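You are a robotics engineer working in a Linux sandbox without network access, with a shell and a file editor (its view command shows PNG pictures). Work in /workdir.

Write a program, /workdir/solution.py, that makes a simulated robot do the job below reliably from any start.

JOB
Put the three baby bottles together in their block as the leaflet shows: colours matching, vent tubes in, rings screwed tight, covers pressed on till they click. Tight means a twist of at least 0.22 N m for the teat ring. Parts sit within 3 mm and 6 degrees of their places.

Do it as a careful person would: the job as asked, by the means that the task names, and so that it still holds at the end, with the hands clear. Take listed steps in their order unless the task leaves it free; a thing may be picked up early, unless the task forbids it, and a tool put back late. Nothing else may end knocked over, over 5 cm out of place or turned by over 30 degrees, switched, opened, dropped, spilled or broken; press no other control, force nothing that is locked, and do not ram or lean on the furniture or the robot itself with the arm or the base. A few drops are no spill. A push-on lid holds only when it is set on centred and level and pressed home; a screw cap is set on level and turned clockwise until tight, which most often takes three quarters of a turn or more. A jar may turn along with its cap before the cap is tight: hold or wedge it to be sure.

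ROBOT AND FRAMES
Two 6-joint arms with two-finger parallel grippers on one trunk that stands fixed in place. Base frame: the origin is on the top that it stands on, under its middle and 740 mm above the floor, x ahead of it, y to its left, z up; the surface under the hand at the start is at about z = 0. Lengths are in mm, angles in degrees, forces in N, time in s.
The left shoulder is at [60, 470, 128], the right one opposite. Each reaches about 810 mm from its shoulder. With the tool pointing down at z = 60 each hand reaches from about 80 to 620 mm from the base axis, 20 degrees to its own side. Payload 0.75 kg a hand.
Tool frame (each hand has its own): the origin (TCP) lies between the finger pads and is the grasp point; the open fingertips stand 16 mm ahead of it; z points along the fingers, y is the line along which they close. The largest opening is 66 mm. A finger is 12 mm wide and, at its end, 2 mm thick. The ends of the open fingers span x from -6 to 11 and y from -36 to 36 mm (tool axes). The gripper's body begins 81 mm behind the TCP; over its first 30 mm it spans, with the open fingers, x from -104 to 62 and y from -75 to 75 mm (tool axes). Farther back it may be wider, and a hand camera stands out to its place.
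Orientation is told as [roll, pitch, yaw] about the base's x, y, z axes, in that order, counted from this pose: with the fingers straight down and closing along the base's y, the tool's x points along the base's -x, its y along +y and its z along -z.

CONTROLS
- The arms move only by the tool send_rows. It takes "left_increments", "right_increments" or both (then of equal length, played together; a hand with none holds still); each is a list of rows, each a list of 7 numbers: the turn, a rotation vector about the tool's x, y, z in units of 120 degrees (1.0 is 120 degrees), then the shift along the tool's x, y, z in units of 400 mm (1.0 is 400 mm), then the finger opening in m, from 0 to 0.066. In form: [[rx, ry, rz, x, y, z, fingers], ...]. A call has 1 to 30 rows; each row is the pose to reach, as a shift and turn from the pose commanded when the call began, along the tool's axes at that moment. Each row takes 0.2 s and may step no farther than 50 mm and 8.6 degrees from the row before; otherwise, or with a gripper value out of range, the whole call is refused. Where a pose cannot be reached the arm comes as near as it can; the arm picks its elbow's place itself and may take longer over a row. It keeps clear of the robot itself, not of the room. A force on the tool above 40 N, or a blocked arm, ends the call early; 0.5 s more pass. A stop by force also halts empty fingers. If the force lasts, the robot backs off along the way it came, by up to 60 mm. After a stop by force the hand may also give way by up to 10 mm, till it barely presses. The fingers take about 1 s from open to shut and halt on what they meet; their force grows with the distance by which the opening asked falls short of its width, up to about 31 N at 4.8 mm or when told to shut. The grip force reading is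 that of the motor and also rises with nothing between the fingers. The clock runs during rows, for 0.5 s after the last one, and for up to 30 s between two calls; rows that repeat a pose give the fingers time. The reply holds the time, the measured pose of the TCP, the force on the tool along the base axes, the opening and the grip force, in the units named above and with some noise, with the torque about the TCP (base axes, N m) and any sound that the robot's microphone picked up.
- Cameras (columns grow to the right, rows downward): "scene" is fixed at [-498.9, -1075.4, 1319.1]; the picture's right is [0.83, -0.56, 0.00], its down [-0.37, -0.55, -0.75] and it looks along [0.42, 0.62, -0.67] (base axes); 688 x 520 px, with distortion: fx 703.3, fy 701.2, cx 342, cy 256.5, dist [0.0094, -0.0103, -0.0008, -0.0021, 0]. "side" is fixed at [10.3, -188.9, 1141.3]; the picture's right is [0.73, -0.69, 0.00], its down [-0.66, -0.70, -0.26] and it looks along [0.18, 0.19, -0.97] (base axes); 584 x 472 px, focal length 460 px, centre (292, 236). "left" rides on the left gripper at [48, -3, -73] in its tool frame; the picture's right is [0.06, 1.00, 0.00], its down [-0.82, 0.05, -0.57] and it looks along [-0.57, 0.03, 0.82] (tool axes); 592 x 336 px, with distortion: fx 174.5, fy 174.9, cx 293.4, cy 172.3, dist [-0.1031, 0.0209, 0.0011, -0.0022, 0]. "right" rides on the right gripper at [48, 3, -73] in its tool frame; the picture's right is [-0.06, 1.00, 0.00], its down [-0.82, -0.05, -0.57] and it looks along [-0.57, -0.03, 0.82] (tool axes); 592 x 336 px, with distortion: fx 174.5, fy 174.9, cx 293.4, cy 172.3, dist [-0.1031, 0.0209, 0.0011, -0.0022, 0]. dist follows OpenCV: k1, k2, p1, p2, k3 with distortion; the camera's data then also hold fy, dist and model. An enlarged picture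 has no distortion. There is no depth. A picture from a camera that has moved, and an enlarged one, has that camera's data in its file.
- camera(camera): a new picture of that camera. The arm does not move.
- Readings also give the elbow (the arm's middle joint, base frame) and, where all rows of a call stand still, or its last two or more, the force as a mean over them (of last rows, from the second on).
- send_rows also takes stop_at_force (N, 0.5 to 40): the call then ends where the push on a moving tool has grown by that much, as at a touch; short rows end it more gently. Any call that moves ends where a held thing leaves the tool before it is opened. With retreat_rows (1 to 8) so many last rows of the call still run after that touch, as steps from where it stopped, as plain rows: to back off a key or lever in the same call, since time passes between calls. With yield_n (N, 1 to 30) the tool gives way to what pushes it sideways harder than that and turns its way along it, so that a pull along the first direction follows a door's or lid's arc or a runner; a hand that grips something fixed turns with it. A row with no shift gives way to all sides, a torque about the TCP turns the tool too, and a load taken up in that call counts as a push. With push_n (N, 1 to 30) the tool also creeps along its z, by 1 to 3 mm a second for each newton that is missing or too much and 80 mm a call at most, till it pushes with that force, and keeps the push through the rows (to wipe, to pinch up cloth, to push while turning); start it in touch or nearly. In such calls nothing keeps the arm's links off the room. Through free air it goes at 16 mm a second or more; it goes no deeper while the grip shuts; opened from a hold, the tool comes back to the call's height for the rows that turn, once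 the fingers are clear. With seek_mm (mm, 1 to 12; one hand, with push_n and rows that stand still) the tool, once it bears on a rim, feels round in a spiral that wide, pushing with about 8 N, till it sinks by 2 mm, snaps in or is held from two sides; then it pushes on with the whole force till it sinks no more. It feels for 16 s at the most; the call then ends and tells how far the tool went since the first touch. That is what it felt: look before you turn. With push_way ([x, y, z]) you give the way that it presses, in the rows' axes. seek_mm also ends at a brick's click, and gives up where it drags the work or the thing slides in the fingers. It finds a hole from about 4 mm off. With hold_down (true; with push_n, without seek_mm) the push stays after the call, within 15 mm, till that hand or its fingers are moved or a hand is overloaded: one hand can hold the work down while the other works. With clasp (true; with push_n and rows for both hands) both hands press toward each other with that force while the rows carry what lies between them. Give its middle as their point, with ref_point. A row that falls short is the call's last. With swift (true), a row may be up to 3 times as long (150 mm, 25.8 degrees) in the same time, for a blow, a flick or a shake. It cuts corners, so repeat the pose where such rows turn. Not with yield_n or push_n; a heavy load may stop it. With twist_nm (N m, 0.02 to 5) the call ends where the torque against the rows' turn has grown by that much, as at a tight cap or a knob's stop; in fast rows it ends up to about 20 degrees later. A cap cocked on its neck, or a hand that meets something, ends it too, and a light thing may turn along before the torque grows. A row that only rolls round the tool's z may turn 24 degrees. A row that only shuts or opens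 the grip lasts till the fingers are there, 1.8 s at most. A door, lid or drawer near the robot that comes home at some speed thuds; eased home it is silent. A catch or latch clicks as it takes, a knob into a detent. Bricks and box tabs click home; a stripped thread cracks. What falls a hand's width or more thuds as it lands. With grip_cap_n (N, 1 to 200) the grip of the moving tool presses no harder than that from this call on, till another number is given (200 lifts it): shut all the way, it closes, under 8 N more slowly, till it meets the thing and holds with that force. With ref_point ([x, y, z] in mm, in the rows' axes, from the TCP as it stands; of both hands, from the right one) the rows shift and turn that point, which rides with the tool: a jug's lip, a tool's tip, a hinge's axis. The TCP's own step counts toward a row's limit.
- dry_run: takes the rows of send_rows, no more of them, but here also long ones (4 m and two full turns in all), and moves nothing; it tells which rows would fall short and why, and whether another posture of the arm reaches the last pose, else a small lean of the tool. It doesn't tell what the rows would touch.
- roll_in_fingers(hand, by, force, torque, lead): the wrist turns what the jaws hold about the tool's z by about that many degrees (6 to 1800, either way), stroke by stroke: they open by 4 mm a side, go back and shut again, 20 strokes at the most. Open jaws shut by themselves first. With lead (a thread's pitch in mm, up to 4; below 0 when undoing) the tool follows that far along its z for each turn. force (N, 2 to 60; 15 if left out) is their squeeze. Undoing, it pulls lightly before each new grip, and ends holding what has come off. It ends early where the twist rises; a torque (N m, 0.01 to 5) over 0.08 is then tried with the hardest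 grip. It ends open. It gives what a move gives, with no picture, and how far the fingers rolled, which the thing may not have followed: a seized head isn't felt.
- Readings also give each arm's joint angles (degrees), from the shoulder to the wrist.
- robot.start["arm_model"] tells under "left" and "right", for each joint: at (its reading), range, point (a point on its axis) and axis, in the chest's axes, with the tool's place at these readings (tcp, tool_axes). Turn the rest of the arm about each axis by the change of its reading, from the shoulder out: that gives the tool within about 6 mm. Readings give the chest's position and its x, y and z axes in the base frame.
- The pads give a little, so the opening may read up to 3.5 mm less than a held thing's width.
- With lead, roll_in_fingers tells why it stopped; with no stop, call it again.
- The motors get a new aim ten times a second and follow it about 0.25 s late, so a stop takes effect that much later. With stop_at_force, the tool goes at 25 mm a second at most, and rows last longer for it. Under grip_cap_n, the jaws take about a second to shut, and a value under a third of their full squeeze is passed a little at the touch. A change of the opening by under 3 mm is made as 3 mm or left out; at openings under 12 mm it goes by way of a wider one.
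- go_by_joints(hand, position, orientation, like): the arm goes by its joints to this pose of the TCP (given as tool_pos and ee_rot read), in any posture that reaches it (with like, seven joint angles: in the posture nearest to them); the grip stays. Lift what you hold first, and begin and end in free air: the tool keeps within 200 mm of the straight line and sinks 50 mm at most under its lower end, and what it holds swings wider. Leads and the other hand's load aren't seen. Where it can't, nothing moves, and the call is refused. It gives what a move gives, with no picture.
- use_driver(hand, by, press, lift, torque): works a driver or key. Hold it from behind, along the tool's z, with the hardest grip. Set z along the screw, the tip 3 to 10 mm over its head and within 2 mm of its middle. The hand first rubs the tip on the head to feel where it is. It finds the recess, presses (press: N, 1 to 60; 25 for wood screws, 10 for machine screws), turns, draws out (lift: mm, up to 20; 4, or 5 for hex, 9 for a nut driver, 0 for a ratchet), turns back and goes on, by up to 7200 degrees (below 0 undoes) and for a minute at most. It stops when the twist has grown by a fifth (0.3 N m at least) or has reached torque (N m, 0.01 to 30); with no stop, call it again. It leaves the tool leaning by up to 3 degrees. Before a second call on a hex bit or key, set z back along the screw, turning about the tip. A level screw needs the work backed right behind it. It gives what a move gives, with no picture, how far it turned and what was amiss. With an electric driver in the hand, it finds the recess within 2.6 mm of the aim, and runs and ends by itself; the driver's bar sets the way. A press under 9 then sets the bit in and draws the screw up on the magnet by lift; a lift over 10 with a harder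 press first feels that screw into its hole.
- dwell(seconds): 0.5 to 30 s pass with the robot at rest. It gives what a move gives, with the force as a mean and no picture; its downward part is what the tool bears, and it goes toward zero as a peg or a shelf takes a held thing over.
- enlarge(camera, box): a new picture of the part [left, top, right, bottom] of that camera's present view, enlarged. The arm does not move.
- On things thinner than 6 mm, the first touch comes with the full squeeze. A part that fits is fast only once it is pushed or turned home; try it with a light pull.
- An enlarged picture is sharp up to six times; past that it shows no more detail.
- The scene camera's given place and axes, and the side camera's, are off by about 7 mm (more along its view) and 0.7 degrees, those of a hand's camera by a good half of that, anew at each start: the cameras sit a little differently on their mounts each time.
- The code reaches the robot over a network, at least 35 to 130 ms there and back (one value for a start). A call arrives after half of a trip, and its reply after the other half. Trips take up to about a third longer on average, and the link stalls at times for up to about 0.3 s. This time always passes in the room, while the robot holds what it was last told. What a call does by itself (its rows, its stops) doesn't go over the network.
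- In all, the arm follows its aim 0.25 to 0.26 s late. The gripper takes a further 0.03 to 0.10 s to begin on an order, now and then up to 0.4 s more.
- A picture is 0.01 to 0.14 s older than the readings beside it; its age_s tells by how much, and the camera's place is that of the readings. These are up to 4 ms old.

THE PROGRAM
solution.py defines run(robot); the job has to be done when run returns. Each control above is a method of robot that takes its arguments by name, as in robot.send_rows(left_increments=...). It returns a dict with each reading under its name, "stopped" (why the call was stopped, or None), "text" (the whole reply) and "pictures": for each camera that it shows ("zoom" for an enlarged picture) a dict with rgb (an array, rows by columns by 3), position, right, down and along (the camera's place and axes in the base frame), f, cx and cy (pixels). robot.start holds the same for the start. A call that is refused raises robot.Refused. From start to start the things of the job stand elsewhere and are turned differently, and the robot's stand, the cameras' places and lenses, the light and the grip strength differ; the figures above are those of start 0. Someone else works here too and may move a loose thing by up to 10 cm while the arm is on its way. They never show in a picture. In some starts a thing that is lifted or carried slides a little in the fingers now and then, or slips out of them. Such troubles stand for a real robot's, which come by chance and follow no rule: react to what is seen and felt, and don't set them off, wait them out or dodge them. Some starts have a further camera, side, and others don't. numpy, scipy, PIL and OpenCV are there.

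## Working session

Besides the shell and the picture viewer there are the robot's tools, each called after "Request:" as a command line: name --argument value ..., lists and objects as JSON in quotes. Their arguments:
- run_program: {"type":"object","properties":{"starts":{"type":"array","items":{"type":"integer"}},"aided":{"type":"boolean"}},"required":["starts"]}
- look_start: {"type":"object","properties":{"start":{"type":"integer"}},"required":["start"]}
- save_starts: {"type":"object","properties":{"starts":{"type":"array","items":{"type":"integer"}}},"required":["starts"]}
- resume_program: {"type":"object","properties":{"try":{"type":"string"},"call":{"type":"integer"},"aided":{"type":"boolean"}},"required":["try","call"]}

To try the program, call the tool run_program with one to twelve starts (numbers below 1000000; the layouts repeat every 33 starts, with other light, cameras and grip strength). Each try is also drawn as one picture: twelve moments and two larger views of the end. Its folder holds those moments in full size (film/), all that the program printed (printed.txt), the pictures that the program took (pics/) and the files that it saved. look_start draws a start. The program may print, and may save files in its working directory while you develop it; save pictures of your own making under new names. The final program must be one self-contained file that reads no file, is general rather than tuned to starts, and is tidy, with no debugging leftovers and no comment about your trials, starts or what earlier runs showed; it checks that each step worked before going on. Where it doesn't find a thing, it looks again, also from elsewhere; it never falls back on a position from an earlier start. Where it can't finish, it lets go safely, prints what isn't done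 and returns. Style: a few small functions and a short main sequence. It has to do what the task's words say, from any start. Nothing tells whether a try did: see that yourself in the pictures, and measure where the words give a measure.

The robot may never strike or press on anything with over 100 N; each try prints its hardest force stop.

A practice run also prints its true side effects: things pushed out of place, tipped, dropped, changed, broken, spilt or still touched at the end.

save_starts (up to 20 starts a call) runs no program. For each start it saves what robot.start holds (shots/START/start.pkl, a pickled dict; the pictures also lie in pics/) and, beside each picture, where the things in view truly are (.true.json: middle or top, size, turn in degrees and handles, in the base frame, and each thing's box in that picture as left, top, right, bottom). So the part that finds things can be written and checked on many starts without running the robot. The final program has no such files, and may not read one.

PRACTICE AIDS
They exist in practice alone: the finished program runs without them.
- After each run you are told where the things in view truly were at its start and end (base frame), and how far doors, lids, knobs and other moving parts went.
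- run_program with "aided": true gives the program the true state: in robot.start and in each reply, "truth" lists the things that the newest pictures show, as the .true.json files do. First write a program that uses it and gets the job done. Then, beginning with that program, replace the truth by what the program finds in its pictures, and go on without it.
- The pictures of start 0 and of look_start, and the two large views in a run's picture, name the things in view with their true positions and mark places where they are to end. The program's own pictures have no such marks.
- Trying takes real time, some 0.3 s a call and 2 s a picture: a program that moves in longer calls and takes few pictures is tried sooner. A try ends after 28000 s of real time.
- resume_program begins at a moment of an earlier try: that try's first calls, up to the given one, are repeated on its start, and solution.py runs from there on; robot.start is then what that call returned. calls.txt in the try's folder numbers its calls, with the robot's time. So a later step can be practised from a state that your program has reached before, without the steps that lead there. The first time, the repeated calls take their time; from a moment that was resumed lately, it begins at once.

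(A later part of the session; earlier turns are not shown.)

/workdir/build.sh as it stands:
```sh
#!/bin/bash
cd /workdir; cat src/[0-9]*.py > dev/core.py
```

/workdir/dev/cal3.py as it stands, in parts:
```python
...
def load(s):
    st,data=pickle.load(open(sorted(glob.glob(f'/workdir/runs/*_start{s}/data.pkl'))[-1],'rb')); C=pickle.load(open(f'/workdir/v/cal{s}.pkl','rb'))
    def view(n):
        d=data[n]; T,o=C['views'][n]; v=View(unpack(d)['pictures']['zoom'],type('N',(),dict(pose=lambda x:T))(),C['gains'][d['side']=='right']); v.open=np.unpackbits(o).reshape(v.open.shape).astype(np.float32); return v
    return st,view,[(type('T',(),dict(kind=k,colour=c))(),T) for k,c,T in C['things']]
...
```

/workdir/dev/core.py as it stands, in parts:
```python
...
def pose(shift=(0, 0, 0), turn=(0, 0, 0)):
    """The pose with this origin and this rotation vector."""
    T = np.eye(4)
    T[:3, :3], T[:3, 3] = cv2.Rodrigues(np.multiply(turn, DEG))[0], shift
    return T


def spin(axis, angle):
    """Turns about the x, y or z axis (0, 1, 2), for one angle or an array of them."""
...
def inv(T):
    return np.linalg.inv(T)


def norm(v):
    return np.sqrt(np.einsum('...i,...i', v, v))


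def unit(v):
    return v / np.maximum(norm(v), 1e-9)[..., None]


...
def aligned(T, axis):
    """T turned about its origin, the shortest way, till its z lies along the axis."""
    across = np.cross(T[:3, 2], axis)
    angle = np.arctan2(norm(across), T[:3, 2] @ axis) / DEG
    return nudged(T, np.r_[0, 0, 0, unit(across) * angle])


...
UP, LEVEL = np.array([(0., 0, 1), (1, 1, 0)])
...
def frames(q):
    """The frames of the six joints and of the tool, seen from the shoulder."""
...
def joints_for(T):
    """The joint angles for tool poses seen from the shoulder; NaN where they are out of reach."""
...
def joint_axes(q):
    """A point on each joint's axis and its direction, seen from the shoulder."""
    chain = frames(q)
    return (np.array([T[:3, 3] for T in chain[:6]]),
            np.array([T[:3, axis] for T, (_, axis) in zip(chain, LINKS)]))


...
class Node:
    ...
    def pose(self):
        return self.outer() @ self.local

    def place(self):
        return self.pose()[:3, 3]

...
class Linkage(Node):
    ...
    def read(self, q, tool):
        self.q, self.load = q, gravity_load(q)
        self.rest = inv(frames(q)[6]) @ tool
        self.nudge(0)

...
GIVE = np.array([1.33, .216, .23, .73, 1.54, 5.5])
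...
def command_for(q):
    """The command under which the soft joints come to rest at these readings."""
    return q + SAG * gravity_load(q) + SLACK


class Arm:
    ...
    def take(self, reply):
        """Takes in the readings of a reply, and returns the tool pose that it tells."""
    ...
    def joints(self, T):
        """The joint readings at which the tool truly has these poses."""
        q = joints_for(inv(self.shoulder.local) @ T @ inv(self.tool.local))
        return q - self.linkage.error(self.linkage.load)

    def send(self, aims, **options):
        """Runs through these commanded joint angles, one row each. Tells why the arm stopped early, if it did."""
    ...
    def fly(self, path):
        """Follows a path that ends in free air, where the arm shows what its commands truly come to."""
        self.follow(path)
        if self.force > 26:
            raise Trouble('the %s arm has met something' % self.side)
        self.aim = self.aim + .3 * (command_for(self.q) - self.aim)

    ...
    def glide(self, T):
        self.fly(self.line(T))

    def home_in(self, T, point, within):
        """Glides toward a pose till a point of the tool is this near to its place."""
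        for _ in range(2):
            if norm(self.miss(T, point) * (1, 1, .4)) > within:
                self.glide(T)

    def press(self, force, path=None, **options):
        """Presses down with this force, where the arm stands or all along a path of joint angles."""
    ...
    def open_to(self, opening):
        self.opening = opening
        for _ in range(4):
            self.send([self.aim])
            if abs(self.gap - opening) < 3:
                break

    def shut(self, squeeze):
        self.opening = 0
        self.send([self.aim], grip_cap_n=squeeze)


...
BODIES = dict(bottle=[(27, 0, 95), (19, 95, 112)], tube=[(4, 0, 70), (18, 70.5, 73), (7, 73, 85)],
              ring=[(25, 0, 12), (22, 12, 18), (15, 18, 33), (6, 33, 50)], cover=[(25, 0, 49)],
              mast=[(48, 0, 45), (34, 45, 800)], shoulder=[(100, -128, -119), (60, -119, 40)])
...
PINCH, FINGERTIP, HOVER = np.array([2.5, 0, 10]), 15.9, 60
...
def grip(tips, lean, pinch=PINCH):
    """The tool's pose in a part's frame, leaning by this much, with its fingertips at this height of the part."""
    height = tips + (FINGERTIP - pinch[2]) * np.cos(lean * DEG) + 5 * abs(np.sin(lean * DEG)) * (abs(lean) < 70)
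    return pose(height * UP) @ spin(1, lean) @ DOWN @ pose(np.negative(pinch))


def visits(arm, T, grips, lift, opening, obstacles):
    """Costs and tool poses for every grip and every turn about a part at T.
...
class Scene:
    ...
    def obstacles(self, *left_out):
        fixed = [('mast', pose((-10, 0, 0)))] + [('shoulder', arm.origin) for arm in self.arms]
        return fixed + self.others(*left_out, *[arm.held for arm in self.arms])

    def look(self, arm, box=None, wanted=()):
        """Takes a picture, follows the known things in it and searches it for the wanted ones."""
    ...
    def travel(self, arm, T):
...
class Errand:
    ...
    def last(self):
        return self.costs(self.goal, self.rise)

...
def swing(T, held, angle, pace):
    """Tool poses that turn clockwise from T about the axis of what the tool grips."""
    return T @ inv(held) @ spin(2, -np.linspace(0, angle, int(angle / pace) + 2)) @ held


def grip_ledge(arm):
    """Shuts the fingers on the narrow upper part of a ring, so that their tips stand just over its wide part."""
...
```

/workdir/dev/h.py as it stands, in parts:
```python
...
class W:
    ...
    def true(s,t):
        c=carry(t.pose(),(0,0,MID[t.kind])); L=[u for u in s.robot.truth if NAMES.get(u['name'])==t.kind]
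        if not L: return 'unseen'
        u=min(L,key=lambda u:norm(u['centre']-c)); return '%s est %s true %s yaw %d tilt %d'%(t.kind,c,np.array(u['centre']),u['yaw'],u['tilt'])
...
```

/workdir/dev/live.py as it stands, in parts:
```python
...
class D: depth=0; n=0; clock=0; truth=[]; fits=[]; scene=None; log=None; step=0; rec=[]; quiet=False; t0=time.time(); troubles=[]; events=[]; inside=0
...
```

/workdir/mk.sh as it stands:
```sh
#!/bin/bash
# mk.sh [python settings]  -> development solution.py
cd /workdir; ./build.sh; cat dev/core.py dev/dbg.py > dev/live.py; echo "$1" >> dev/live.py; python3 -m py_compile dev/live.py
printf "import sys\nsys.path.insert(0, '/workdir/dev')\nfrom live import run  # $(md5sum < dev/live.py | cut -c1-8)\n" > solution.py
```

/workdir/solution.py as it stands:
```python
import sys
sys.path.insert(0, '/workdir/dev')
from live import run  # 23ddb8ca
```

```bash
cd /workdir; cat src/50_scene.py; sed -n 1,75p src/20_vision.py; python3 - <<'E'
import json,glob,os
for s in range(33):
    f=glob.glob('shots/%d/**/*scene*.true.json'%s,recursive=True)
    if not f: print(s,'none'); continue
    t=json.load(open(f[0])); t=t if isinstance(t,list) else t.get('things',t)
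    g=lambda n:[(u['centre'][:2],u['yaw']) for u in t if u['name']==n]
    print(s,g('bottle block'),g('tube stand'),[c for c,y in g('teat cover')])
E
```

```text
# ---------------------------------------------------------------- the scene

# The spread of a thing that has just been found, and the play of a thing, by how it rests.
FLAT, ANYHOW = [40, 40, .3, .1, .1, 20], [40, 40, 5, 5, 5, 20]
SLIDING, TUMBLING, SEATED = np.array([(2, 2, 0, 0, 0, 1), (2, 2, 1.5, 1.5, 1.5, 1), (.5, .5, 0, 0, 0, 0)])
GRIPPED = np.array([1.5, .5, 1.5, 1, 2.5, 1])
SURE = 2


class Scene:
    """The arms, and all that is known about the things on the table."""

    def __init__(self, robot):
        self.robot, self.belief = robot, Belief()
        self.arms = [Arm(robot, self.belief, side) for side in ('left', 'right')]
        kinds = ([('block', 'wood'), ('stand', 'white'), ('leaflet', 'white')]
                 + [(kind, colour) for kind in ('bottle', 'ring') for colour in COLOURS]
                 + [('tube', 'blue'), ('cover', 'white')] * 3)
        self.things = [Thing(self.belief, kind, colour) for kind, colour in kinds]
        self.block, self.leaflet = self.things[0], self.things[2]
        self.sought, self.marks = list(self.things), np.zeros((len(POCKETS), len(COLOURS)))

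    def parts(self, kind):
        return [thing for thing in self.things if thing.kind == kind]

    def lose(self, thing):
        thing.attach(None, thing.pose(), ANYHOW)
        thing.credit = 0

    def doubt(self, thing):
        """Marks a thing to be looked at again."""
        thing.credit = min(thing.credit, 1)

    def shake(self, thing, amount):
        self.belief.loosen(thing.slot, amount * thing.play)

    def grasp(self, arm, thing):
        """Notes that the fingers have shut on a part, which centres it between them."""
        local = inv(arm.tool.pose()) @ thing.pose()
        local = aligned(local, unit(local[:3, 2] * (1, 0, 1)))
        local[1, 3] = 0
        thing.attach(arm.tool, local, [1, .3, 1, .5, 1.5, .5])
        arm.held, thing.play, thing.credit = thing, GRIPPED, SURE + 1

    def expect(self, thing, parent, local, sigma):
        thing.attach(parent, local, sigma)
        thing.play = TUMBLING

    def release(self, arm, holder):
        thing, arm.held = arm.held, None
        local = inv(holder.pose()) @ thing.pose() if holder else thing.pose()
        self.expect(thing, holder, local, [1.5, 1.5, 2, 2, 2, 2])

    def settle(self, thing, seat, slack):
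        """Notes that a part rests level on its seat, about this near to its middle."""
        self.belief.observe(thing, thing.parent, like(thing.local, seat), np.diag([1 / slack] * 2 + [5, 8, 8, 0]))
        thing.play = SEATED

    def others(self, *left_out):
        return [(thing.kind, thing.pose()) for thing in self.things if thing.known() and thing not in left_out]

    def obstacles(self, *left_out):
        fixed = [('mast', pose((-10, 0, 0)))] + [('shoulder', arm.origin) for arm in self.arms]
        return fixed + self.others(*left_out, *[arm.held for arm in self.arms])

    def look(self, arm, box=None, wanted=()):
        """Takes a picture, follows the known things in it and searches it for the wanted ones."""
        reply = self.robot.enlarge(camera=arm.side, box=box) if box else self.robot.camera(camera=arm.side)
        view = View(reply['pictures']['zoom' if box else arm.side], arm.camera, arm.gains)
        if not arm.held and not box:
            arm.fingers.gap = arm.gap
            fit = Fit(view, arm.fingers, arm.fingers.pose(), self.belief.spread(arm.fingers, arm.camera), [])
            if fit.share > .5:
                self.accept(view, arm.fingers, fit)
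        view.cover_fingers(arm.tool.pose(), arm.gap)
        for thing in self.things:
            thing.shown, thing.seen = 0, False
        near = [thing for thing in self.things if thing.known() and norm(thing.place() - view.eye) < 650]
        if np.trace(self.belief.spread(arm.camera)[3:, 3:]) > 1.5:
            near.sort(key=lambda thing: -self.fit(view, thing).worth(thing))
        for thing in filter(Thing.known, near):
            self.follow(view, thing)
        self.discover(view, [thing for thing in wanted if not thing.credit])
        if self.block.seen and not any(bottle.handled for bottle in self.parts('bottle')):
            self.read_marks(view)
        return view

    def accept(self, view, thing, fit):
        self.belief.observe(thing, view.camera, fit.seen, fit.root)
        view.update()
        thing.seen = True

    def fit(self, view, thing, plays=1):
        spread = self.belief.spread(thing, view.camera) + np.diag((plays * thing.play + [.7, .7, .7, .3, .3, .3]) ** 2)
        return Fit(view, thing, thing.pose(), spread, self.others(thing))

    def follow(self, view, thing):
        """Fits a thing near where it is believed to be, or else a little farther off, and keeps count of its credit."""
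        self.shake(thing, .05)
        fit, convincing = self.fit(view, thing), thing.convincing
        away, overhead = norm(view.eye - thing.place()), unit(view.eye - thing.place())[2] > .6
        if fit.share < convincing and fit.shown > .4 and away < 280:
            wide = max([self.fit(view, thing, 4)] + self.swivelled(view, thing), key=lambda other: other.share)
            if wide.share > max(.92 * convincing, fit.share + .12):
                if tilt(inv(wide.guess) @ fit.guess) > 5:
                    thing.attach(thing.parent, inv(thing.outer()) @ wide.guess, 3 * GRIPPED)
                fit = wide
        thing.shown = fit.shown
        enough = convincing * (.7 if thing.parent else .75 if thing.credit >= SURE else .92)
        if fit.share > enough and fit.met > 12 and fit.stretch < 5:
            surprise = self.belief.surprise(thing, view.camera, fit.seen, fit.root)
            if surprise > 4 and (overhead or thing.credit < SURE):
                self.shake(thing, 2)
                surprise = self.belief.surprise(thing, view.camera, fit.seen, fit.root)
            fit.root /= max(surprise / 3.5, 1) ** 2
            self.accept(view, thing, fit)
            if norm(view.eye - thing.seen_from) > 60 and fit.shown > .45:
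                thing.credit, thing.seen_from = min(thing.credit + 1, SURE + 1), view.eye
        elif fit.shown > .55 and overhead and (view.focal[0] > .75 * away or fit.share < .68 * convincing):
            if not thing.parent or thing.credit < SURE:
                thing.credit -= 1
                if not thing.credit:
                    self.lose(thing)

    def swivelled(self, view, thing):
        """Fits of a held part at the angles by which it may have turned between the pads."""
        if not any(arm.held is thing and arm.camera is view.camera for arm in self.arms):
            return []
        guesses = thing.outer() @ pose(PINCH) @ spin(1, [-48, -32, -16, 16, 32, 48]) @ pose(-PINCH) @ thing.local
        fits = [Fit(view, thing, guess, np.diag([4, 4, 4, 5, 5, 5]) ** 2, self.others(thing)) for guess in guesses]
        return [fit for fit in fits if fit.shown > .4]

    def discover(self, view, wanted):
        """Searches a picture for things whose places are unknown."""
        hopeless = set()
        for thing in wanted:
            if thing.handled and self.find_on_seat(view, thing) or (thing.kind, thing.colour) in hopeless:
                continue
            leans = RESTS[thing.kind] if thing.handled or thing.kind == 'tube' else [0]
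            riders = [(part.kind, inv(thing.pose()) @ part.pose()) for part in self.things if part.rides_on(thing)]
            fit = search(view, thing, self.others(), leans, riders)
            if fit:
                thing.attach(None, fit.guess, ANYHOW if len(leans) > 1 else FLAT)
                thing.credit, thing.seen_from, thing.play = 1, view.eye, TUMBLING if len(leans) > 1 else SLIDING
                self.accept(view, thing, fit)
            else:
                hopeless.add((thing.kind, thing.colour))

    def find_on_seat(self, view, thing):
        """Whether a part that was lost near its seat shows on it, if only askew."""
        guess = thing.holder.pose() @ thing.seat @ pose(4 * UP)
        if not thing.holder.known() or norm(thing.place() - guess[:3, 3]) > 80:
            return False
        fit = Fit(view, thing, guess, np.diag([5, 5, 6, 8, 8, 1]) ** 2, self.others())
        if fit.share > .9 * thing.convincing and fit.shown > .5 and fit.stretch < 4:
            self.expect(thing, thing.holder, inv(thing.holder.pose()) @ guess, ANYHOW)
            thing.credit, thing.seen_from = 1, view.eye
            self.accept(view, thing, fit)
        return thing.seen

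    def read_marks(self, view):
        """Adds up which colours show on the block's top beside each pocket."""
        for votes, x in zip(self.marks, POCKETS):
            points = carry(self.block.pose(), [(x + dx, y, 30) for dx in range(-20, 21, 5) for y in (-37, 37)])
            for kind, T in self.others(self.block):
                points = points[~blocks_view(kind, T, points, view.eye)]
            pixels = view.project(points)
            votes += [sample(view.share(colour) * view.open, pixels).sum() for colour in COLOURS]

    def pocket(self, colour):
        """Where the pocket that is marked with this colour lies along the block."""
        order = max(itertools.permutations(range(3)), key=lambda order: self.marks[order, range(3)].sum())
        return POCKETS[order[COLOURS.index(colour)]]

    def go(self, arm, T):
        """Takes a hand to a pose by a free way, with the other arm parked."""
        for other in self.arms:
            if other is not arm and not other.parked:
                self.park(other)
        self.travel(arm, T)

    def travel(self, arm, T):
        arm.parked = False
        ceiling = 135 if self.leaflet.credit else 280
        for _ in range(2):
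            arm.fly(route(arm, T, self.obstacles(), ceiling))
            if norm(arm.miss(T)) < 14:
                return
        raise Trouble('the %s arm did not get there' % arm.side)

    def park(self, arm):
        self.travel(arm, pose(arm.origin[:3, 3] + (210, 0, 190)) @ DOWN)
        arm.parked = True


# ---------------------------------------------------------------- looking round

ZOOMS = ([40, 0, 336, 168], [256, 0, 552, 168])
SPOTS = ((230, 60), (380, 260), (470, 480), (250, 520), (130, 290))


class Missing(Trouble):
    """Something is nowhere to be found."""


def inspect(scene, spot, turn=0, height=310, arms=None):
    """Looks at a spot from above, with the arm that does so most easily, and searches for what is missing."""
    def stance(arm):
        x, y = spot[:2] - arm.origin[:2, 3]
        return (*vantage(arm, spot, np.arctan2(y, x) / DEG + turn, height, scene.obstacles()), arm)

    cost, T, arm = min(map(stance, arms or scene.arms), key=lambda option: option[0] + option[2].parked)
    if np.isfinite(cost):
        scene.go(arm, T)
        for box in (None, *ZOOMS):
            scene.look(arm, box, scene.sought)


def survey(scene, turn):
    """Looks all over the table, for as long as something is missing."""
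    for arm, side in zip(scene.arms, (1, -1)):
        for x, y in SPOTS:
            if not all(thing.credit for thing in scene.sought):
                inspect(scene, np.array([x, side * y, 0.]), turn * side, arms=[arm])


def confirm(scene, turn):
    """Looks at the last known place of each thing that is in doubt."""
    for thing in scene.sought:
        if thing.credit < SURE and thing.seen_from.any():
            inspect(scene, carry(thing.pose(), MIDDLE[thing.kind] * UP) * LEVEL, turn, 310 if thing.parent else 270)


def locate(scene):
    """Makes sure of the place of every thing, by looking from more and more sides."""
    for turn in (0, 70, -70, 140, -140):
        confirm(scene, turn + 45)
        confirm(scene, turn - 45)
        survey(scene, turn)
        if all(thing.credit >= SURE for thing in scene.sought):
            return
        for thing in scene.sought:
            if thing.credit < SURE:
                thing.convincing = max(.94 * thing.convincing, .8 * CONVINCING[thing.kind])
        if turn:
            scene.sought = [thing for thing in scene.sought if thing.credit or thing.kind not in ('stand', 'leaflet')]
    missing = {thing.kind for thing in scene.sought if not thing.credit}
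    if missing:
        raise Missing('a %s is nowhere to be seen' % ' and a '.join(missing))
    for thing in scene.sought:
        thing.credit = max(thing.credit, SURE)


# ---------------------------------------------------------------- what the parts look like

POCKETS = (-95, 0, 95)

# Colour classes: hue, its tolerance, least saturation.
HUES = dict(green=(97, 50, .25), purple=(297, 52, .22), orange=(22, 16, .45), wood=(27, 16, .42),
            blue=(205, 25, .18), cream=(40, 22, .12))
COLOURS = ('green', 'orange', 'purple')

# Things made of boxes: the pose of each box's underside, its half length, half width and height.
BOXES = dict(block=[(pose(), 145, 45, 30)], leaflet=[(pose(turn=(-27, 0, 0)), 210, 2, 297)],
             stand=[(pose(), 100, 35, 5), (pose((0, 0, 79)), 100, 20, 5),
                    (pose((98, 0, 0)), 2, 20, 80), (pose((-98, 0, 0)), 2, 20, 80)])
# Round parts, as (radius, height) profiles: pieces whose silhouettes show, each with the colour inside.
SILHOUETTES = dict(
    bottle=[('own', [(27.2, 30), (27.2, 78)])],
    tube=[('own', [(3.8, 1), (3.8, 70)]), ('own', [(17.7, 70.5), (17.7, 73.2)]),
          ('own', [(6.7, 73), (6.7, 83.7), (5.7, 84.7)])],
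    ring=[('own', [(24.4, 0), (24.4, 12)]), ('cream', [(5, 46.7), (6, 49), (3, 52.7)])],
    cover=[('own', [(23.9, 0), (24.1, 28), (20.9, 39.8), (11.4, 48.1), (2, 48.5)])])
# Circles that show as edges: colour outside, radius, height.
RIMS = dict(bottle=[('own', 27.2, 78), ('any', 18.5, 112), ('any', 15.7, 112)], ring=[('own', 16.9, 18)])
# Opaque cylinders: radius, bottom, top.
OPAQUE = dict(bottle=[(27, 30, 78)], tube=[(4, 0, 70), (18, 70.5, 73), (7, 73, 85)],
              ring=[(24.4, 0, 12), (21, 12, 18), (16.8, 18, 26), (13, 26, 33), (8, 33, 39), (5, 39, 52)],
              cover=[(24, 0, 32), (19.5, 32, 42), (10, 42, 47.5)])
HAZY = dict(OPAQUE, bottle=[(31, 0, 30), (28, 30, 95), (18.5, 95, 112)])
# One finger in the tool frame, y counted from its pad: edges with their outward side, and its shadow.
FINGER_EDGES = [((8.1, 1.9, 15.9), (14.2, 14.7, -14), (1, .3, .3), 14),
                ((8.1, -.1, 15.9), (-1.7, -.1, 15.9), (0, -1, .3), 4),
                ((-1.7, -.1, 15.9), (-23.45, 5.9, -45), (-.3, -1, 0), 16)]
FINGER_SHADOW = [(9, 1.5, 17), (15.5, 14, -14), (17.5, 15, -18), (17.5, 90, -18), (-20, 90, -60),
                 (-38, 8, -70), (-23.45, 5, -45), (-1.7, -.7, 17), (9, -.7, 17)]


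def corners(half_x, half_y, height):
    return np.array([(x, y, z) for x in (-half_x, half_x) for y in (-half_y, half_y) for z in (0, height)], float)


def silhouette(points, eye):
    along = unit(points.mean(0) - eye)
    right = unit(np.cross(along, (.1, .9, .3)))
    flat = (points - eye) @ np.array([right, np.cross(along, right)]).T / ((points - eye) @ along)[:, None]
    return points[cv2.convexHull(np.float32(flat * 1000), returnPoints=False)[:, 0]]


def along_loop(loop, eye, count):
    """Evenly spaced points on a closed line, and the directions that lead out of it as the eye sees it."""
    closed = np.vstack([loop, loop[:1]])
    way = np.r_[0, np.cumsum(norm(np.diff(closed, axis=0)))]
    at = (np.arange(count) + .5) / count * way[-1] + np.array([[0], [.3], [-.3]])
    points, ahead, behind = np.stack([np.interp(at, way, c, period=way[-1]) for c in closed.T], -1)
    out = unit(np.cross(ahead - behind, points - eye))
    return points, out * np.sign(((points - loop.mean(0)) * out).sum(1))[:, None]


def finger_outline(gap, eye):
    pieces = []
    for mirror in np.array([(1, 1, 1), (1, -1, 1)]):
        for start, end, side, count in FINGER_EDGES:
            points = (np.linspace(start, end, count + 2)[1:-1] + (0, gap / 2, 0)) * mirror
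            out = unit(np.cross(points[1] - points[0], points - eye))
            pieces.append(('finger', points, out * np.sign(out @ (side * mirror))[:, None]))
    return pieces


def outline(thing, eye):
    """The edges that a thing shows to an eye, in its own frame: (colour class, points, outward directions)."""
    if thing.kind == 'fingers':
        return finger_outline(thing.gap, eye)
    hulls = [('own', carry(T, corners(*size))) for T, *size in BOXES.get(thing.kind, [])[:2]]
    hulls += [(colour, np.vstack([circle(r, z) for r, z in profile]))
              for colour, profile in SILHOUETTES.get(thing.kind, [])]
0 [([163.0, 148.0], -105.0)] [([420.0, 444.0], -96.0)] [[306.0, 34.0], [375.0, -170.0], [294.0, -383.0]]
1 [([291.0, -128.0], -176.0)] [([409.0, 264.0], -89.0)] [[419.0, -285.0], [542.0, -422.0], [341.0, -564.0]]
2 [([181.0, -27.0], -76.0)] [([355.0, 280.0], -90.0)] [[152.0, -353.0], [436.0, -454.0], [228.0, -437.0]]
3 [([202.0, -163.0], -97.0)] [([405.0, 330.0], -90.0)] [[359.0, -362.0], [400.0, -64.0], [381.0, -166.0]]
4 [([208.0, -102.0], -57.0)] [([405.0, 230.0], -90.0)] [[367.0, -330.0], [373.0, -111.0], [352.0, -513.0]]
5 [([274.0, 90.0], -89.0)] [([405.0, 430.0], -90.0)] [[398.0, 17.0], [383.0, -261.0], [390.0, -77.0]]
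6 [([119.0, -30.0], 90.0)] [([305.0, 230.0], -90.0)] [[187.0, -283.0], [327.0, -465.0], [202.0, -530.0]]
7 [([218.0, -133.0], -42.0)] [([405.0, 230.0], -90.0)] [[359.0, -325.0], [250.0, -367.0], [403.0, -567.0]]
8 [([232.0, 99.0], 0.0)] [([355.0, 330.0], -90.0)] [[349.0, -256.0], [151.0, -300.0], [232.0, -102.0]]
9 [([177.0, -50.0], 99.0)] [([405.0, 230.0], -90.0)] [[216.0, -452.0], [322.0, -183.0], [296.0, -387.0]]
10 [([309.0, 14.0], -93.0)] [([405.0, 330.0], -90.0)] [[386.0, -211.0], [456.0, -352.0], [305.0, -345.0]]
11 [([229.0, 33.0], 30.0)] [([405.0, 330.0], -90.0)] [[364.0, -175.0], [148.0, -240.0], [560.0, -359.0]]
12 [([182.0, 38.0], 99.0)] [([391.0, 334.0], -87.0)] [[399.0, -231.0], [390.0, -121.0], [182.0, -174.0]]
13 [([235.0, 163.0], -74.0)] [([405.0, 430.0], -90.0)] [[370.0, 244.0], [299.0, -326.0], [335.0, -61.0]]
14 [([199.0, 137.0], -14.0)] [([422.0, 424.0], -92.0)] [[223.0, -161.0], [446.0, -387.0], [437.0, -300.0]]
15 [([233.0, 91.0], 91.0)] [([405.0, 430.0], -90.0)] [[385.0, -14.0], [376.0, -331.0], [111.0, -300.0]]
16 [([234.0, 10.0], -80.0)] [([404.0, 308.0], -81.0)] [[162.0, -208.0], [269.0, -208.0], [272.0, -393.0]]
17 [([270.0, 20.0], -90.0)] [([334.0, 324.0], -88.0)] [[393.0, -47.0], [547.0, -272.0], [87.0, -280.0]]
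18 [([270.0, 120.0], -90.0)] [([405.0, 430.0], -90.0)] [[481.0, -201.0], [371.0, 56.0], [541.0, -314.0]]
19 [([255.0, -54.0], -114.0)] [([365.0, 399.0], -109.0)] [[423.0, -346.0], [429.0, -189.0], [80.0, -284.0]]
20 [([268.0, -71.0], -91.0)] [([359.0, 260.0], -61.0)] [[155.0, -116.0], [338.0, -600.0], [368.0, -319.0]]
21 [([288.0, 8.0], 170.0)] [([421.0, 354.0], -82.0)] [[341.0, 129.0], [370.0, -250.0], [190.0, -329.0]]
22 [([195.0, -74.0], 80.0)] [([405.0, 230.0], -90.0)] [[434.0, -189.0], [295.0, -549.0], [480.0, -375.0]]
23 [([264.0, -22.0], -21.0)] [([405.0, 280.0], -90.0)] [[266.0, -213.0], [379.0, -214.0], [514.0, -292.0]]
24 [([174.0, -68.0], 81.0)] [([405.0, 230.0], -90.0)] [[287.0, -411.0], [487.0, -350.0], [403.0, -204.0]]
25 [([277.0, 44.0], -94.0)] [([405.0, 330.0], -90.0)] [[174.0, -385.0], [254.0, -461.0], [366.0, -173.0]]
26 [([239.0, -97.0], -85.0)] [([355.0, 180.0], -90.0)] [[352.0, -103.0], [388.0, -459.0], [262.0, -397.0]]
27 [([283.0, -62.0], 87.0)] [([401.0, 332.0], -96.0)] [[159.0, -268.0], [246.0, -414.0], [403.0, -293.0]]
28 [([291.0, 62.0], -131.0)] [([439.0, 331.0], -93.0)] [[353.0, -512.0], [241.0, -225.0], [333.0, -321.0]]
29 [([178.0, -68.0], -84.0)] [([405.0, 280.0], -90.0)] [[342.0, -263.0], [538.0, -414.0], [387.0, -486.0]]
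30 [([230.0, 108.0], -150.0)] [([405.0, 430.0], -90.0)] [[336.0, -412.0], [151.0, -336.0], [163.0, -173.0]]
31 [([238.0, 120.0], -3.0)] [([405.0, 330.0], -90.0)] [[73.0, -290.0], [380.0, -370.0], [262.0, -342.0]]
32 [([169.0, -48.0], 73.0)] [([428.0, 189.0], -91.0)] [[594.0, -378.0], [306.0, -215.0], [437.0, -303.0]]
```

```bash
cd /workdir; cat dev/t68.py; for r in 031_start67 032_start68 031_start40 031_start46 031_start60 031_start63; do echo $r; grep -n "stroke .* True" runs/$r/log.txt | head -8 | cut -c1-100; done
```

```text
from rp import *
S=replay(sys.argv[1],int(sys.argv[2])); del S.fit,S.accept
for a in S.arms: a.aim=command_for(a.q); a.opening=a.gap; a.robot=None; a.held=None; print(a.side,a.q,a.gap)
S.robot=None
pickle.dump(S,open('/workdir/dev/'+sys.argv[3],'wb'))
031_start67
486:#253 560s   > stroke right [ 0.5  0.  30.4]t0 60 True
495:#259 576s   > stroke right [ 0.5  0.  30.4]t0 60 True
592:#316 720s   > stroke right [ 0.5  0.  30.4]t0 60 True
606:#327 742s   > stroke right [ 0.5  0.  30.4]t0 60 True
703:#384 891s   > stroke right [ 0.5  0.  30.4]t0 60 True
712:#390 906s   > stroke right [ 0.5  0.  30.4]t0 60 True
032_start68
555:#291 628s   > stroke right [ 0.5  0.  30.4]t0 60 True
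565:#298 640s   > stroke right [ 0.5  0.  30.4]t0 60 True
660:#353 778s   > stroke right [ 0.5  0.  30.4]t0 60 True
669:#359 790s   > stroke right [ 0.5  0.  30.4]t0 60 True
775:#419 942s   > stroke left [ 0.5  0.  30.4]t0 60 True
784:#425 952s   > stroke left [ 0.5  0.  30.4]t0 60 True
031_start40
478:#251 562s   > stroke right [ 0.5  0.  30.4]t0 60 True
487:#257 573s   > stroke right [ 0.5  0.  30.4]t0 60 True
583:#313 716s   > stroke right [ 0.5  0.  30.4]t0 60 True
592:#319 726s   > stroke right [ 0.5  0.  30.4]t0 60 True
687:#374 866s   > stroke right [ 0.5  0.  30.4]t0 60 True
697:#381 878s   > stroke right [ 0.5  0.  30.4]t0 60 True
031_start46
471:#250 545s   > stroke left [ 0.5  0.  30.4]t0 60 True
480:#256 555s   > stroke left [ 0.5  0.  30.4]t0 60 True
613:#331 742s   > stroke left [ 0.5  0.  30.4]t0 60 True
622:#337 752s   > stroke left [ 0.5  0.  30.4]t0 60 True
756:#411 938s   > stroke left [ 0.5  0.  30.4]t0 60 True
765:#417 949s   > stroke left [ 0.5  0.  30.4]t0 60 True
031_start60
559:#294 642s   > stroke right [ 0.5  0.  30.4]t0 60 True
569:#301 655s   > stroke right [ 0.5  0.  30.4]t0 60 True
689:#369 822s   > stroke left [ 0.5  0.  30.4]t0 60 True
702:#379 846s   > stroke left [ 0.5  0.  30.4]t0 60 True
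715:#389 868s   > stroke left [ 0.5  0.  30.4]t0 60 True
725:#396 886s   > stroke left [ 0.5  0.  30.4]t0 60 True
830:#459 1051s   > stroke right [ 0.5  0.  30.4]t0 60 True
839:#465 1065s   > stroke right [ 0.5  0.  30.4]t0 60 True
031_start63
454:#243 554s   > stroke left [ 0.5  0.  30.4]t0 60 True
463:#249 574s   > stroke left [ 0.5  0.  30.4]t0 60 True
605:#327 770s   > stroke left [ 0.5  0.  30.4]t0 60 True
614:#333 779s   > stroke left [ 0.5  0.  30.4]t0 60 True
743:#404 960s   > stroke left [ 0.5  0.  30.4]t0 60 True
752:#410 969s   > stroke left [ 0.5  0.  30.4]t0 60 True
```

```bash
cd /workdir; export OMP_NUM_THREADS=1 OPENBLAS_NUM_THREADS=1; ./mk.sh "CAP=900"; cd dev; cp twist.pkl twist54.pkl; (python3 t68.py 031_start67 253 twist67.pkl; python3 t68.py 031_start46 250 twist46.pkl) & python3 t68.py 032_start68 291 twist68.pkl; wait
cat > exp_twist3.py <<'E'
RESUME='/workdir/dev/twist%s.pkl'%os.getcwd().split('start')[-1]
def real_run(robot):
    S=D.scene; arm=min(S.arms,key=lambda a:a.tool.place()[2]); side=arm.side
    ring=min(S.parts('ring'),key=lambda t:norm(t.place()-arm.tool.place())); held=inv(aligned(ring.pose(),UP))@arm.tool.pose()
    out=open('exp.txt','w')
    def aim(q,push):
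        points,axes=joint_axes(q); return command_for(q)+GIVE*(np.cross(frames(q)[6][:3,3]-points,push/1000)*axes).sum(1)
    def parts():
        p=np.array(D.last[side+'_tool_pos']); g=lambda nm:min([u for u in D.truth if u['name']==nm],key=lambda u:np.hypot(*(np.array(u['centre'])-p)[:2]))
        return g('teat ring'),g('vented bottle')
    arm.send([arm.aim]); zero=parts()[0]['yaw']-parts()[1]['yaw']
    rel=lambda:542-((parts()[0]['yaw']-parts()[1]['yaw']-zero+180)%360-180)
    def tell(tag,T0):
        r=D.last; a,b=parts(); k=[u for u in D.truth if u['name']=='bottle block']; R=frames(arm.q)[6]; ax=unit(R[:3,1]*LEVEL); F=np.array(r[side+'_wrist_force']); bx=np.cross(ax,UP); d=R[:3,3]-T0[:3,3]
        print('%s -> %d Tz %.2f Fz %.0f Fy %.0f Fx %.0f dy %.1f dx %.1f j6 %.1f bot %d tilt %d z %.0f'%(tag,rel(),r[side+'_torque'][2],F[2],-F@ax,-F@bx,d@ax,d@bx,arm.q[5],b['yaw'],b['tilt'],b['centre'][2]),k and k[0]['centre'][:2],(r['stopped'] or '')[:70],file=out,flush=True)
    def turn(down,aside,angle,calls,n=6):
        T0=frames(arm.q)[6]; arm.press(25); q0=arm.q.copy(); F=D.last[side+'_wrist_force'][2]; T0=frames(q0)[6]; down=down+.3*(down-F)
        push=lambda T:-down*UP+aside*unit(T[:3,1]*LEVEL)
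        stop=arm.send(np.linspace(arm.aim,aim(q0,push(T0)),4)[1:]); tell(' press',T0)
        for part in np.linspace(0,angle,calls*n+1)[1:].reshape(calls,n):
            if stop: break
            stop=arm.send([aim(joints_for(T),push(T)) for T in T0@inv(held)@spin(2,-part)@held]); tell('  %3d'%part[-1],T0)
        if not stop:
            T=T0@inv(held)@spin(2,-angle)@held; arm.send([aim(joints_for(T),-down*UP)]*2); tell(' back',T0); arm.press(0)
    home=arm.tool.pose(); arm.fly(arm.joints(swing(home,held,50,20))); home=arm.tool.pose()
    for a in (5,10,15,10,5,0):
        arm.send([command_for(joints_for(frames(arm.q)[6]@spin(2,0)))*0+arm.aim+np.array([0,0,0,0,0,1.])*i*(1 if a>=arm.__dict__.get('pa',0) else -1) for i in range(1,6)]); arm.pa=a; tell('air',frames(arm.q)[6])
    def regrip():
        arm.open_to(58); arm.glide(home); arm.home_in(home,PINCH,1.5); grip_ledge(arm)
    for down,aside in PROCS:
        for _ in range(3):
            if rel()>539: regrip(); print('undo',file=out); turn(30,6,-18,1,12)
        regrip(); print('== %d/%d from %d'%(down,aside,rel()),file=out); turn(down,aside,36,6)
    arm.open_to(58)
PROCS=[(32,0),(30,7),(20,7),(28,-10)]
E
cd ..; ./mk.sh "$(cat dev/exp_twist3.py)"
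```

```text
left [  0.1 -25.   96.4  -0.1 110.4  -3.8] 28.5
right [  56.8   11.8   92.    -1.7   75.1 -166.2] 57.6
left [  1.1 -25.1  97.1  -4.3 110.7   2.9] 28.3
right [  74.9   22.2   76.7   -3.1   83.7 -163.7] 58.4
left [ -64.2   18.3   82.5    0.7   78.2 -163.4] 57.8
right [ -2.1 -25.5  97.1   3.8 107.3   0.7] 64.9
```

Request:
resume_program --try "031_start67" --call 253 --aided true

```text
start 67: the program ran to its end; ended at 718 s after 93 calls; force stops 0; side effects: none; picture: runs/039_start67/film.png
truly, at the start (base frame, mm): bottle block middle [291.0, -129.0, 15.0], turned -176.0 degrees; vented bottle middle [500.0, 386.0, 56.0], turned -179.0 degrees; vent tube middle [397.0, 103.0, 43.0], turned -24.0 degrees; vented bottle middle [249.0, 312.0, 56.0], turned -62.0 degrees; vent tube middle [423.0, 338.0, 16.0], turned 126.0 degrees; vented bottle middle [168.0, 216.0, 56.0], turned -77.0 degrees; vent tube middle [297.0, 52.0, 43.0], turned 124.0 degrees; teat ring middle [325.0, -279.0, 27.0], turned 94.0 degrees; teat cover middle [419.0, -285.0, 25.0], turned 64.0 degrees; teat ring middle [237.0, -379.0, 27.0], turned -69.0 degrees; teat cover middle [542.0, -422.0, 25.0], turned 127.0 degrees; teat ring middle [196.0, 71.0, 27.0], turned -144.0 degrees; teat cover middle [341.0, -564.0, 25.0], turned 75.0 degrees; bottle leaflet middle [600.0, -57.0, 133.0], turned -93.0 degrees; tube stand middle [409.0, 263.0, 42.0], turned -89.0 degrees
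truly, at the end (base frame, mm): bottle block middle [291.0, -129.0, 15.0], turned -176.0 degrees; vented bottle middle [386.0, -123.0, 64.0], turned 26.0 degrees; vent tube middle [387.0, -122.0, 93.0], turned -32.0 degrees; vented bottle middle [291.0, -128.0, 64.0], turned 118.0 degrees; vent tube middle [197.0, -137.0, 93.0], turned -131.0 degrees; vented bottle middle [197.0, -135.0, 64.0], turned -86.0 degrees; vent tube middle [291.0, -128.0, 92.0], turned -39.0 degrees; teat ring middle [325.0, -279.0, 27.0], turned 94.0 degrees; teat cover middle [419.0, -285.0, 25.0], turned 64.0 degrees; teat ring middle [291.0, -128.0, 135.0], turned -22.0 degrees; teat cover middle [542.0, -422.0, 25.0], turned 127.0 degrees; teat ring middle [196.0, 71.0, 27.0], turned -144.0 degrees; teat cover middle [341.0, -564.0, 25.0], turned 75.0 degrees; bottle leaflet middle [600.0, -57.0, 133.0], turned -93.0 degrees; tube stand middle [409.0, 263.0, 42.0], turned -89.0 degrees
calls 93 clock 718 real 1363 steps 0 troubles 0
```

```bash
cd /workdir; cat runs/039_start67/exp.txt
```

```text
air -> 542 Tz 0.12 Fz -0 Fy 2 Fx 1 dy 0.0 dx 0.0 j6 -111.7 bot -177 tilt 0 z 64 [291.0, -129.0] 
air -> 542 Tz 0.09 Fz -1 Fy -0 Fx 1 dy 0.0 dx 0.0 j6 -106.6 bot -177 tilt 0 z 64 [291.0, -129.0] 
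air -> 542 Tz 0.13 Fz -2 Fy -2 Fx -1 dy 0.0 dx 0.0 j6 -102.0 bot -177 tilt 0 z 64 [291.0, -129.0] 
air -> 542 Tz -0.12 Fz -2 Fy -0 Fx -1 dy 0.0 dx 0.0 j6 -105.7 bot -177 tilt 0 z 64 [291.0, -129.0] 
air -> 542 Tz -0.11 Fz -2 Fy 1 Fx 1 dy 0.0 dx 0.0 j6 -110.7 bot -177 tilt 0 z 64 [291.0, -129.0] 
air -> 542 Tz -0.08 Fz 0 Fy 1 Fx -0 dy 0.0 dx 0.0 j6 -115.7 bot -177 tilt 0 z 64 [291.0, -129.0] 
undo
 press -> 542 Tz -0.03 Fz 27 Fy 12 Fx 1 dy 1.2 dx 0.6 j6 -116.6 bot -177 tilt 1 z 64 [291.0, -129.0] 
  -18 -> 528 Tz -0.21 Fz 27 Fy 11 Fx 2 dy 0.7 dx 0.6 j6 -133.8 bot -175 tilt 1 z 64 [291.0, -129.0] 
 back -> 528 Tz -0.13 Fz 30 Fy 5 Fx 5 dy -0.9 dx -0.2 j6 -134.3 bot -175 tilt 0 z 64 [291.0, -129.0] 
== 32/0 from 528
 press -> 528 Tz -0.02 Fz 30 Fy 1 Fx 1 dy 0.1 dx -0.2 j6 -116.4 bot -175 tilt 0 z 64 [291.0, -129.0] 
    6 -> 533 Tz 0.16 Fz 27 Fy -4 Fx -1 dy 0.3 dx -0.3 j6 -111.2 bot -175 tilt 0 z 64 [291.0, -129.0] 
   12 -> 538 Tz 0.20 Fz 28 Fy -2 Fx 0 dy 0.3 dx -0.2 j6 -104.8 bot -176 tilt 0 z 64 [291.0, -129.0] 
   18 -> 542 Tz 0.34 Fz 30 Fy -0 Fx 1 dy 0.3 dx -0.0 j6 -99.7 bot -177 tilt 0 z 64 [291.0, -129.0] 
   24 -> 543 Tz 0.42 Fz 28 Fy -4 Fx -0 dy 0.3 dx 0.2 j6 -93.6 bot 178 tilt 0 z 64 [291.0, -129.0] 
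   30 -> 545 Tz 0.56 Fz 27 Fy -5 Fx 1 dy 0.7 dx -0.0 j6 -87.9 bot 174 tilt 0 z 64 [291.0, -129.0] 
   36 -> 545 Tz 0.41 Fz 25 Fy -8 Fx 3 dy 0.9 dx -0.4 j6 -81.7 bot 168 tilt 0 z 64 [291.0, -129.0] 
 back -> 545 Tz 0.17 Fz 26 Fy -7 Fx 2 dy 0.8 dx -0.4 j6 -81.2 bot 167 tilt 0 z 64 [291.0, -129.0] 
undo
 press -> 545 Tz 0.03 Fz 26 Fy 10 Fx -1 dy 1.5 dx 0.3 j6 -116.2 bot 168 tilt 1 z 64 [291.0, -129.0] 
  -18 -> 529 Tz -0.24 Fz 30 Fy 13 Fx 4 dy 2.2 dx -0.3 j6 -133.5 bot 169 tilt 1 z 64 [291.0, -129.0] 
 back -> 529 Tz -0.10 Fz 31 Fy 5 Fx 5 dy 0.4 dx -0.4 j6 -133.5 bot 169 tilt 0 z 64 [291.0, -129.0] 
== 30/7 from 528
 press -> 529 Tz 0.07 Fz 25 Fy 9 Fx -0 dy 2.2 dx -0.5 j6 -116.2 bot 169 tilt 0 z 64 [291.0, -129.0] 
    6 -> 535 Tz 0.15 Fz 22 Fy 4 Fx -1 dy 2.3 dx -0.6 j6 -110.6 bot 169 tilt 0 z 64 [291.0, -129.0] 
   12 -> 540 Tz 0.17 Fz 21 Fy 6 Fx -0 dy 2.4 dx -0.9 j6 -105.1 bot 169 tilt 0 z 64 [291.0, -129.0] 
   18 -> 545 Tz 0.27 Fz 21 Fy 4 Fx 0 dy 2.4 dx -1.2 j6 -99.1 bot 168 tilt 0 z 64 [291.0, -129.0] 
   24 -> 547 Tz 0.43 Fz 21 Fy 2 Fx 1 dy 2.4 dx -1.2 j6 -93.2 bot 164 tilt 0 z 64 [291.0, -129.0] 
   30 -> 548 Tz 0.44 Fz 23 Fy 6 Fx 1 dy 2.5 dx -1.3 j6 -87.5 bot 159 tilt 0 z 64 [291.0, -129.0] 
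   36 -> 549 Tz 0.32 Fz 22 Fy 2 Fx 1 dy 2.7 dx -1.3 j6 -81.3 bot 154 tilt 0 z 64 [291.0, -129.0] 
 back -> 548 Tz 0.13 Fz 26 Fy -4 Fx 1 dy 2.4 dx -1.4 j6 -80.7 bot 153 tilt 0 z 64 [291.0, -129.0] 
undo
 press -> 548 Tz 0.03 Fz 25 Fy 9 Fx 1 dy 2.3 dx 0.2 j6 -116.2 bot 152 tilt 1 z 64 [291.0, -129.0] 
  -18 -> 537 Tz -0.22 Fz 28 Fy 11 Fx 3 dy 2.3 dx -0.7 j6 -133.5 bot 155 tilt 1 z 64 [291.0, -129.0] 
 back -> 536 Tz -0.08 Fz 26 Fy 3 Fx 3 dy -0.4 dx -0.6 j6 -133.7 bot 155 tilt 0 z 64 [291.0, -129.0] 
== 20/7 from 536
 press -> 536 Tz -0.08 Fz 16 Fy 8 Fx -1 dy 4.0 dx -1.3 j6 -116.3 bot 155 tilt 2 z 65 [291.0, -129.0] 
    6 -> 541 Tz 0.16 Fz 14 Fy 3 Fx -2 dy 4.1 dx -1.3 j6 -111.2 bot 155 tilt 2 z 65 [291.0, -129.0] 
   12 -> 544 Tz 0.19 Fz 13 Fy 6 Fx 0 dy 3.9 dx -1.8 j6 -105.3 bot 152 tilt 2 z 65 [291.0, -129.0] 
   18 -> 546 Tz 0.28 Fz 14 Fy 6 Fx 0 dy 3.5 dx -2.4 j6 -98.9 bot 148 tilt 2 z 65 [291.0, -129.0] 
   24 -> 546 Tz 0.24 Fz 14 Fy 7 Fx 1 dy 3.8 dx -1.7 j6 -93.5 bot 143 tilt 2 z 64 [291.0, -129.0] 
   30 -> 546 Tz 0.30 Fz 12 Fy 4 Fx 1 dy 3.8 dx -1.9 j6 -87.1 bot 137 tilt 2 z 64 [291.0, -129.0] 
   36 -> 547 Tz 0.36 Fz 15 Fy 7 Fx 1 dy 3.9 dx -1.7 j6 -81.3 bot 132 tilt 2 z 65 [291.0, -129.0] 
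 back -> 547 Tz 0.14 Fz 15 Fy -1 Fx 0 dy 1.4 dx -2.1 j6 -80.5 bot 132 tilt 0 z 64 [291.0, -129.0] 
undo
 press -> 548 Tz 0.01 Fz 26 Fy 9 Fx 1 dy 1.9 dx -0.4 j6 -116.2 bot 132 tilt 1 z 64 [291.0, -129.0] 
  -18 -> 533 Tz -0.22 Fz 26 Fy 10 Fx 2 dy 2.4 dx 0.3 j6 -133.6 bot 134 tilt 1 z 64 [291.0, -129.0] 
 back -> 533 Tz -0.15 Fz 26 Fy 3 Fx 3 dy 0.6 dx 0.8 j6 -133.8 bot 135 tilt 0 z 64 [291.0, -129.0] 
== 28/-10 from 533
 press -> 533 Tz -0.07 Fz 28 Fy -10 Fx 1 dy -2.7 dx 0.3 j6 -116.4 bot 135 tilt 2 z 65 [291.0, -129.0] 
    6 -> 537 Tz 0.11 Fz 29 Fy -12 Fx 0 dy -2.7 dx 0.5 j6 -111.1 bot 134 tilt 2 z 64 [291.0, -129.0] 
   12 -> 542 Tz 0.23 Fz 28 Fy -17 Fx -0 dy -2.5 dx 0.4 j6 -104.9 bot 133 tilt 1 z 64 [291.0, -129.0] 
   18 -> 546 Tz 0.43 Fz 27 Fy -18 Fx -0 dy -2.2 dx 0.5 j6 -99.3 bot 132 tilt 1 z 64 [291.0, -129.0] 
   24 -> 550 Tz 0.61 Fz 28 Fy -20 Fx 0 dy -1.7 dx -0.1 j6 -93.8 bot 130 tilt 1 z 64 [291.0, -129.0] 
   30 -> 550 Tz 0.68 Fz 30 Fy -17 Fx 1 dy -1.5 dx -0.2 j6 -87.7 bot 124 tilt 2 z 65 [291.0, -129.0] 
   36 -> 551 Tz 0.59 Fz 28 Fy -17 Fx 1 dy -1.6 dx -0.7 j6 -81.5 bot 119 tilt 2 z 65 [291.0, -129.0] 
 back -> 551 Tz 0.23 Fz 22 Fy -1 Fx 1 dy 0.4 dx -0.1 j6 -80.7 bot 118 tilt 1 z 64 [291.0, -129.0] 
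```

```bash
cd /workdir; python3 - <<'E'
s=open('dev/exp_twist3.py').read()
head=s[:s.index("    for a in (5,10,15")]
body='''    def regrip():
        arm.open_to(58); arm.glide(home); arm.home_in(home,PINCH,1.5); grip_ledge(arm)
    other=[a for a in S.arms if a is not arm][0]; bottle=ring.parent
    BODIES['hand']=[(45,130,170),(75,170,200),(110,200,420)]
    obst=S.obstacles(bottle,ring)+[('hand',pose(bottle.place()*LEVEL))]; S.obstacles=lambda *a:obst
    grips=np.array([grip(48,lean,(2.5,0,2)) for lean in (-80,-70,-60,60,70,80)])
    costs,tools=visits(other,bottle.pose(),grips,0*UP,66,obst); print(costs.min(1),file=out,flush=True)
    tool=tools[np.unravel_index(np.argmin(costs),costs.shape)]; print(tool,file=out,flush=True)
    other.opening=66; S.travel(other,tool@pose(-80*UP)); S.look(other); other.glide(tool@pose(-40*UP)); S.look(other); other.home_in(tool,PINCH,2); other.shut(200); print('gap',other.gap,file=out,flush=True)
    def step(down,angle):
        T0=frames(arm.q)[6]; arm.send([aim(joints_for(base@inv(held)@spin(2,-angle)@held),-down*UP)]*2); tell('  %d/%5.1f B Tz %.2f'%(down,angle,(other.take(D.last),D.last[other.side+'_torque'][2])[1]),base)
    for down,angles in ((0,[-4,-8,-12,*range(-8,15,2),*range(12,-13,-3)]),(25,[*range(-2,27,2),*range(24,-3,-3)]),(0,[*range(2,60,2)])):
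        regrip(); base=frames(arm.q)[6]
        for a in angles:
            step(down,a)
            if 'heard' in D.last['text']: print([l for l in D.last['text'].split('\\n') if 'heard' in l],file=out,flush=True); return
            if abs(D.last[side+'_torque'][2])>1.6: return
        arm.press(0)
'''
open('dev/exp_twist4.py','w').write(head+body)
E
./mk.sh "$(cat dev/exp_twist4.py)"
```

```text
(no output)
```

Request:
resume_program --try "031_start67" --call 253 --aided true

```text
start 67: the program ran to its end; ended at 565 s after 2 calls; force stops 0; side effects: none; picture: runs/040_start67/film.png
truly, at the start (base frame, mm): bottle block middle [291.0, -129.0, 15.0], turned -176.0 degrees; vented bottle middle [500.0, 386.0, 56.0], turned -179.0 degrees; vent tube middle [397.0, 103.0, 43.0], turned -24.0 degrees; vented bottle middle [249.0, 312.0, 56.0], turned -62.0 degrees; vent tube middle [423.0, 338.0, 16.0], turned 126.0 degrees; vented bottle middle [168.0, 216.0, 56.0], turned -77.0 degrees; vent tube middle [297.0, 52.0, 43.0], turned 124.0 degrees; teat ring middle [325.0, -279.0, 27.0], turned 94.0 degrees; teat cover middle [419.0, -285.0, 25.0], turned 64.0 degrees; teat ring middle [237.0, -379.0, 27.0], turned -69.0 degrees; teat cover middle [542.0, -422.0, 25.0], turned 127.0 degrees; teat ring middle [196.0, 71.0, 27.0], turned -144.0 degrees; teat cover middle [341.0, -564.0, 25.0], turned 75.0 degrees; bottle leaflet middle [600.0, -57.0, 133.0], turned -93.0 degrees; tube stand middle [409.0, 263.0, 42.0], turned -89.0 degrees
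truly, at the end (base frame, mm): bottle block middle [291.0, -129.0, 15.0], turned -176.0 degrees; vented bottle middle [386.0, -122.0, 64.0], turned 26.0 degrees; vent tube middle [387.0, -122.0, 93.0], turned -32.0 degrees; vented bottle middle [291.0, -129.0, 64.0], turned -177.0 degrees; vent tube middle [197.0, -136.0, 93.0], turned -131.0 degrees; vented bottle middle [197.0, -135.0, 64.0], turned -86.0 degrees; vent tube middle [290.0, -129.0, 92.0], turned 30.0 degrees; teat ring middle [325.0, -279.0, 27.0], turned 94.0 degrees; teat cover middle [419.0, -285.0, 25.0], turned 64.0 degrees; teat ring middle [291.0, -129.0, 135.0], turned 52.0 degrees; teat cover middle [542.0, -422.0, 25.0], turned 127.0 degrees; teat ring middle [196.0, 71.0, 27.0], turned -144.0 degrees; teat cover middle [341.0, -564.0, 25.0], turned 75.0 degrees; bottle leaflet middle [600.0, -57.0, 133.0], turned -93.0 degrees; tube stand middle [409.0, 263.0, 42.0], turned -89.0 degrees
     ~~~~~~~~^^^^^^^^^^^^^^^^^^^^^^^^^
  File "/workdir/dev/live.py", line 1828, in travel
    return travel0(s,arm,T)
  File "/workdir/dev/live.py", line 1783, in g
    try: r=fn(*a,**k)
           ~~^^^^^^^^
  File "/workdir/dev/live.py", line 1218, in travel
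    arm.fly(route(arm, T, self.obstacles(), ceiling))
            ~~~~~^^^^^^^^^^^^^^^^^^^^^^^^^^^^^^^^^^^
  File "/workdir/dev/live.py", line 867, in route
    raise Trouble('a pose is out of reach')
live.Trouble: a pose is out of reach

calls 2 clock 565 real 9 steps 0 troubles 1 #2 a pose is out of reach
```

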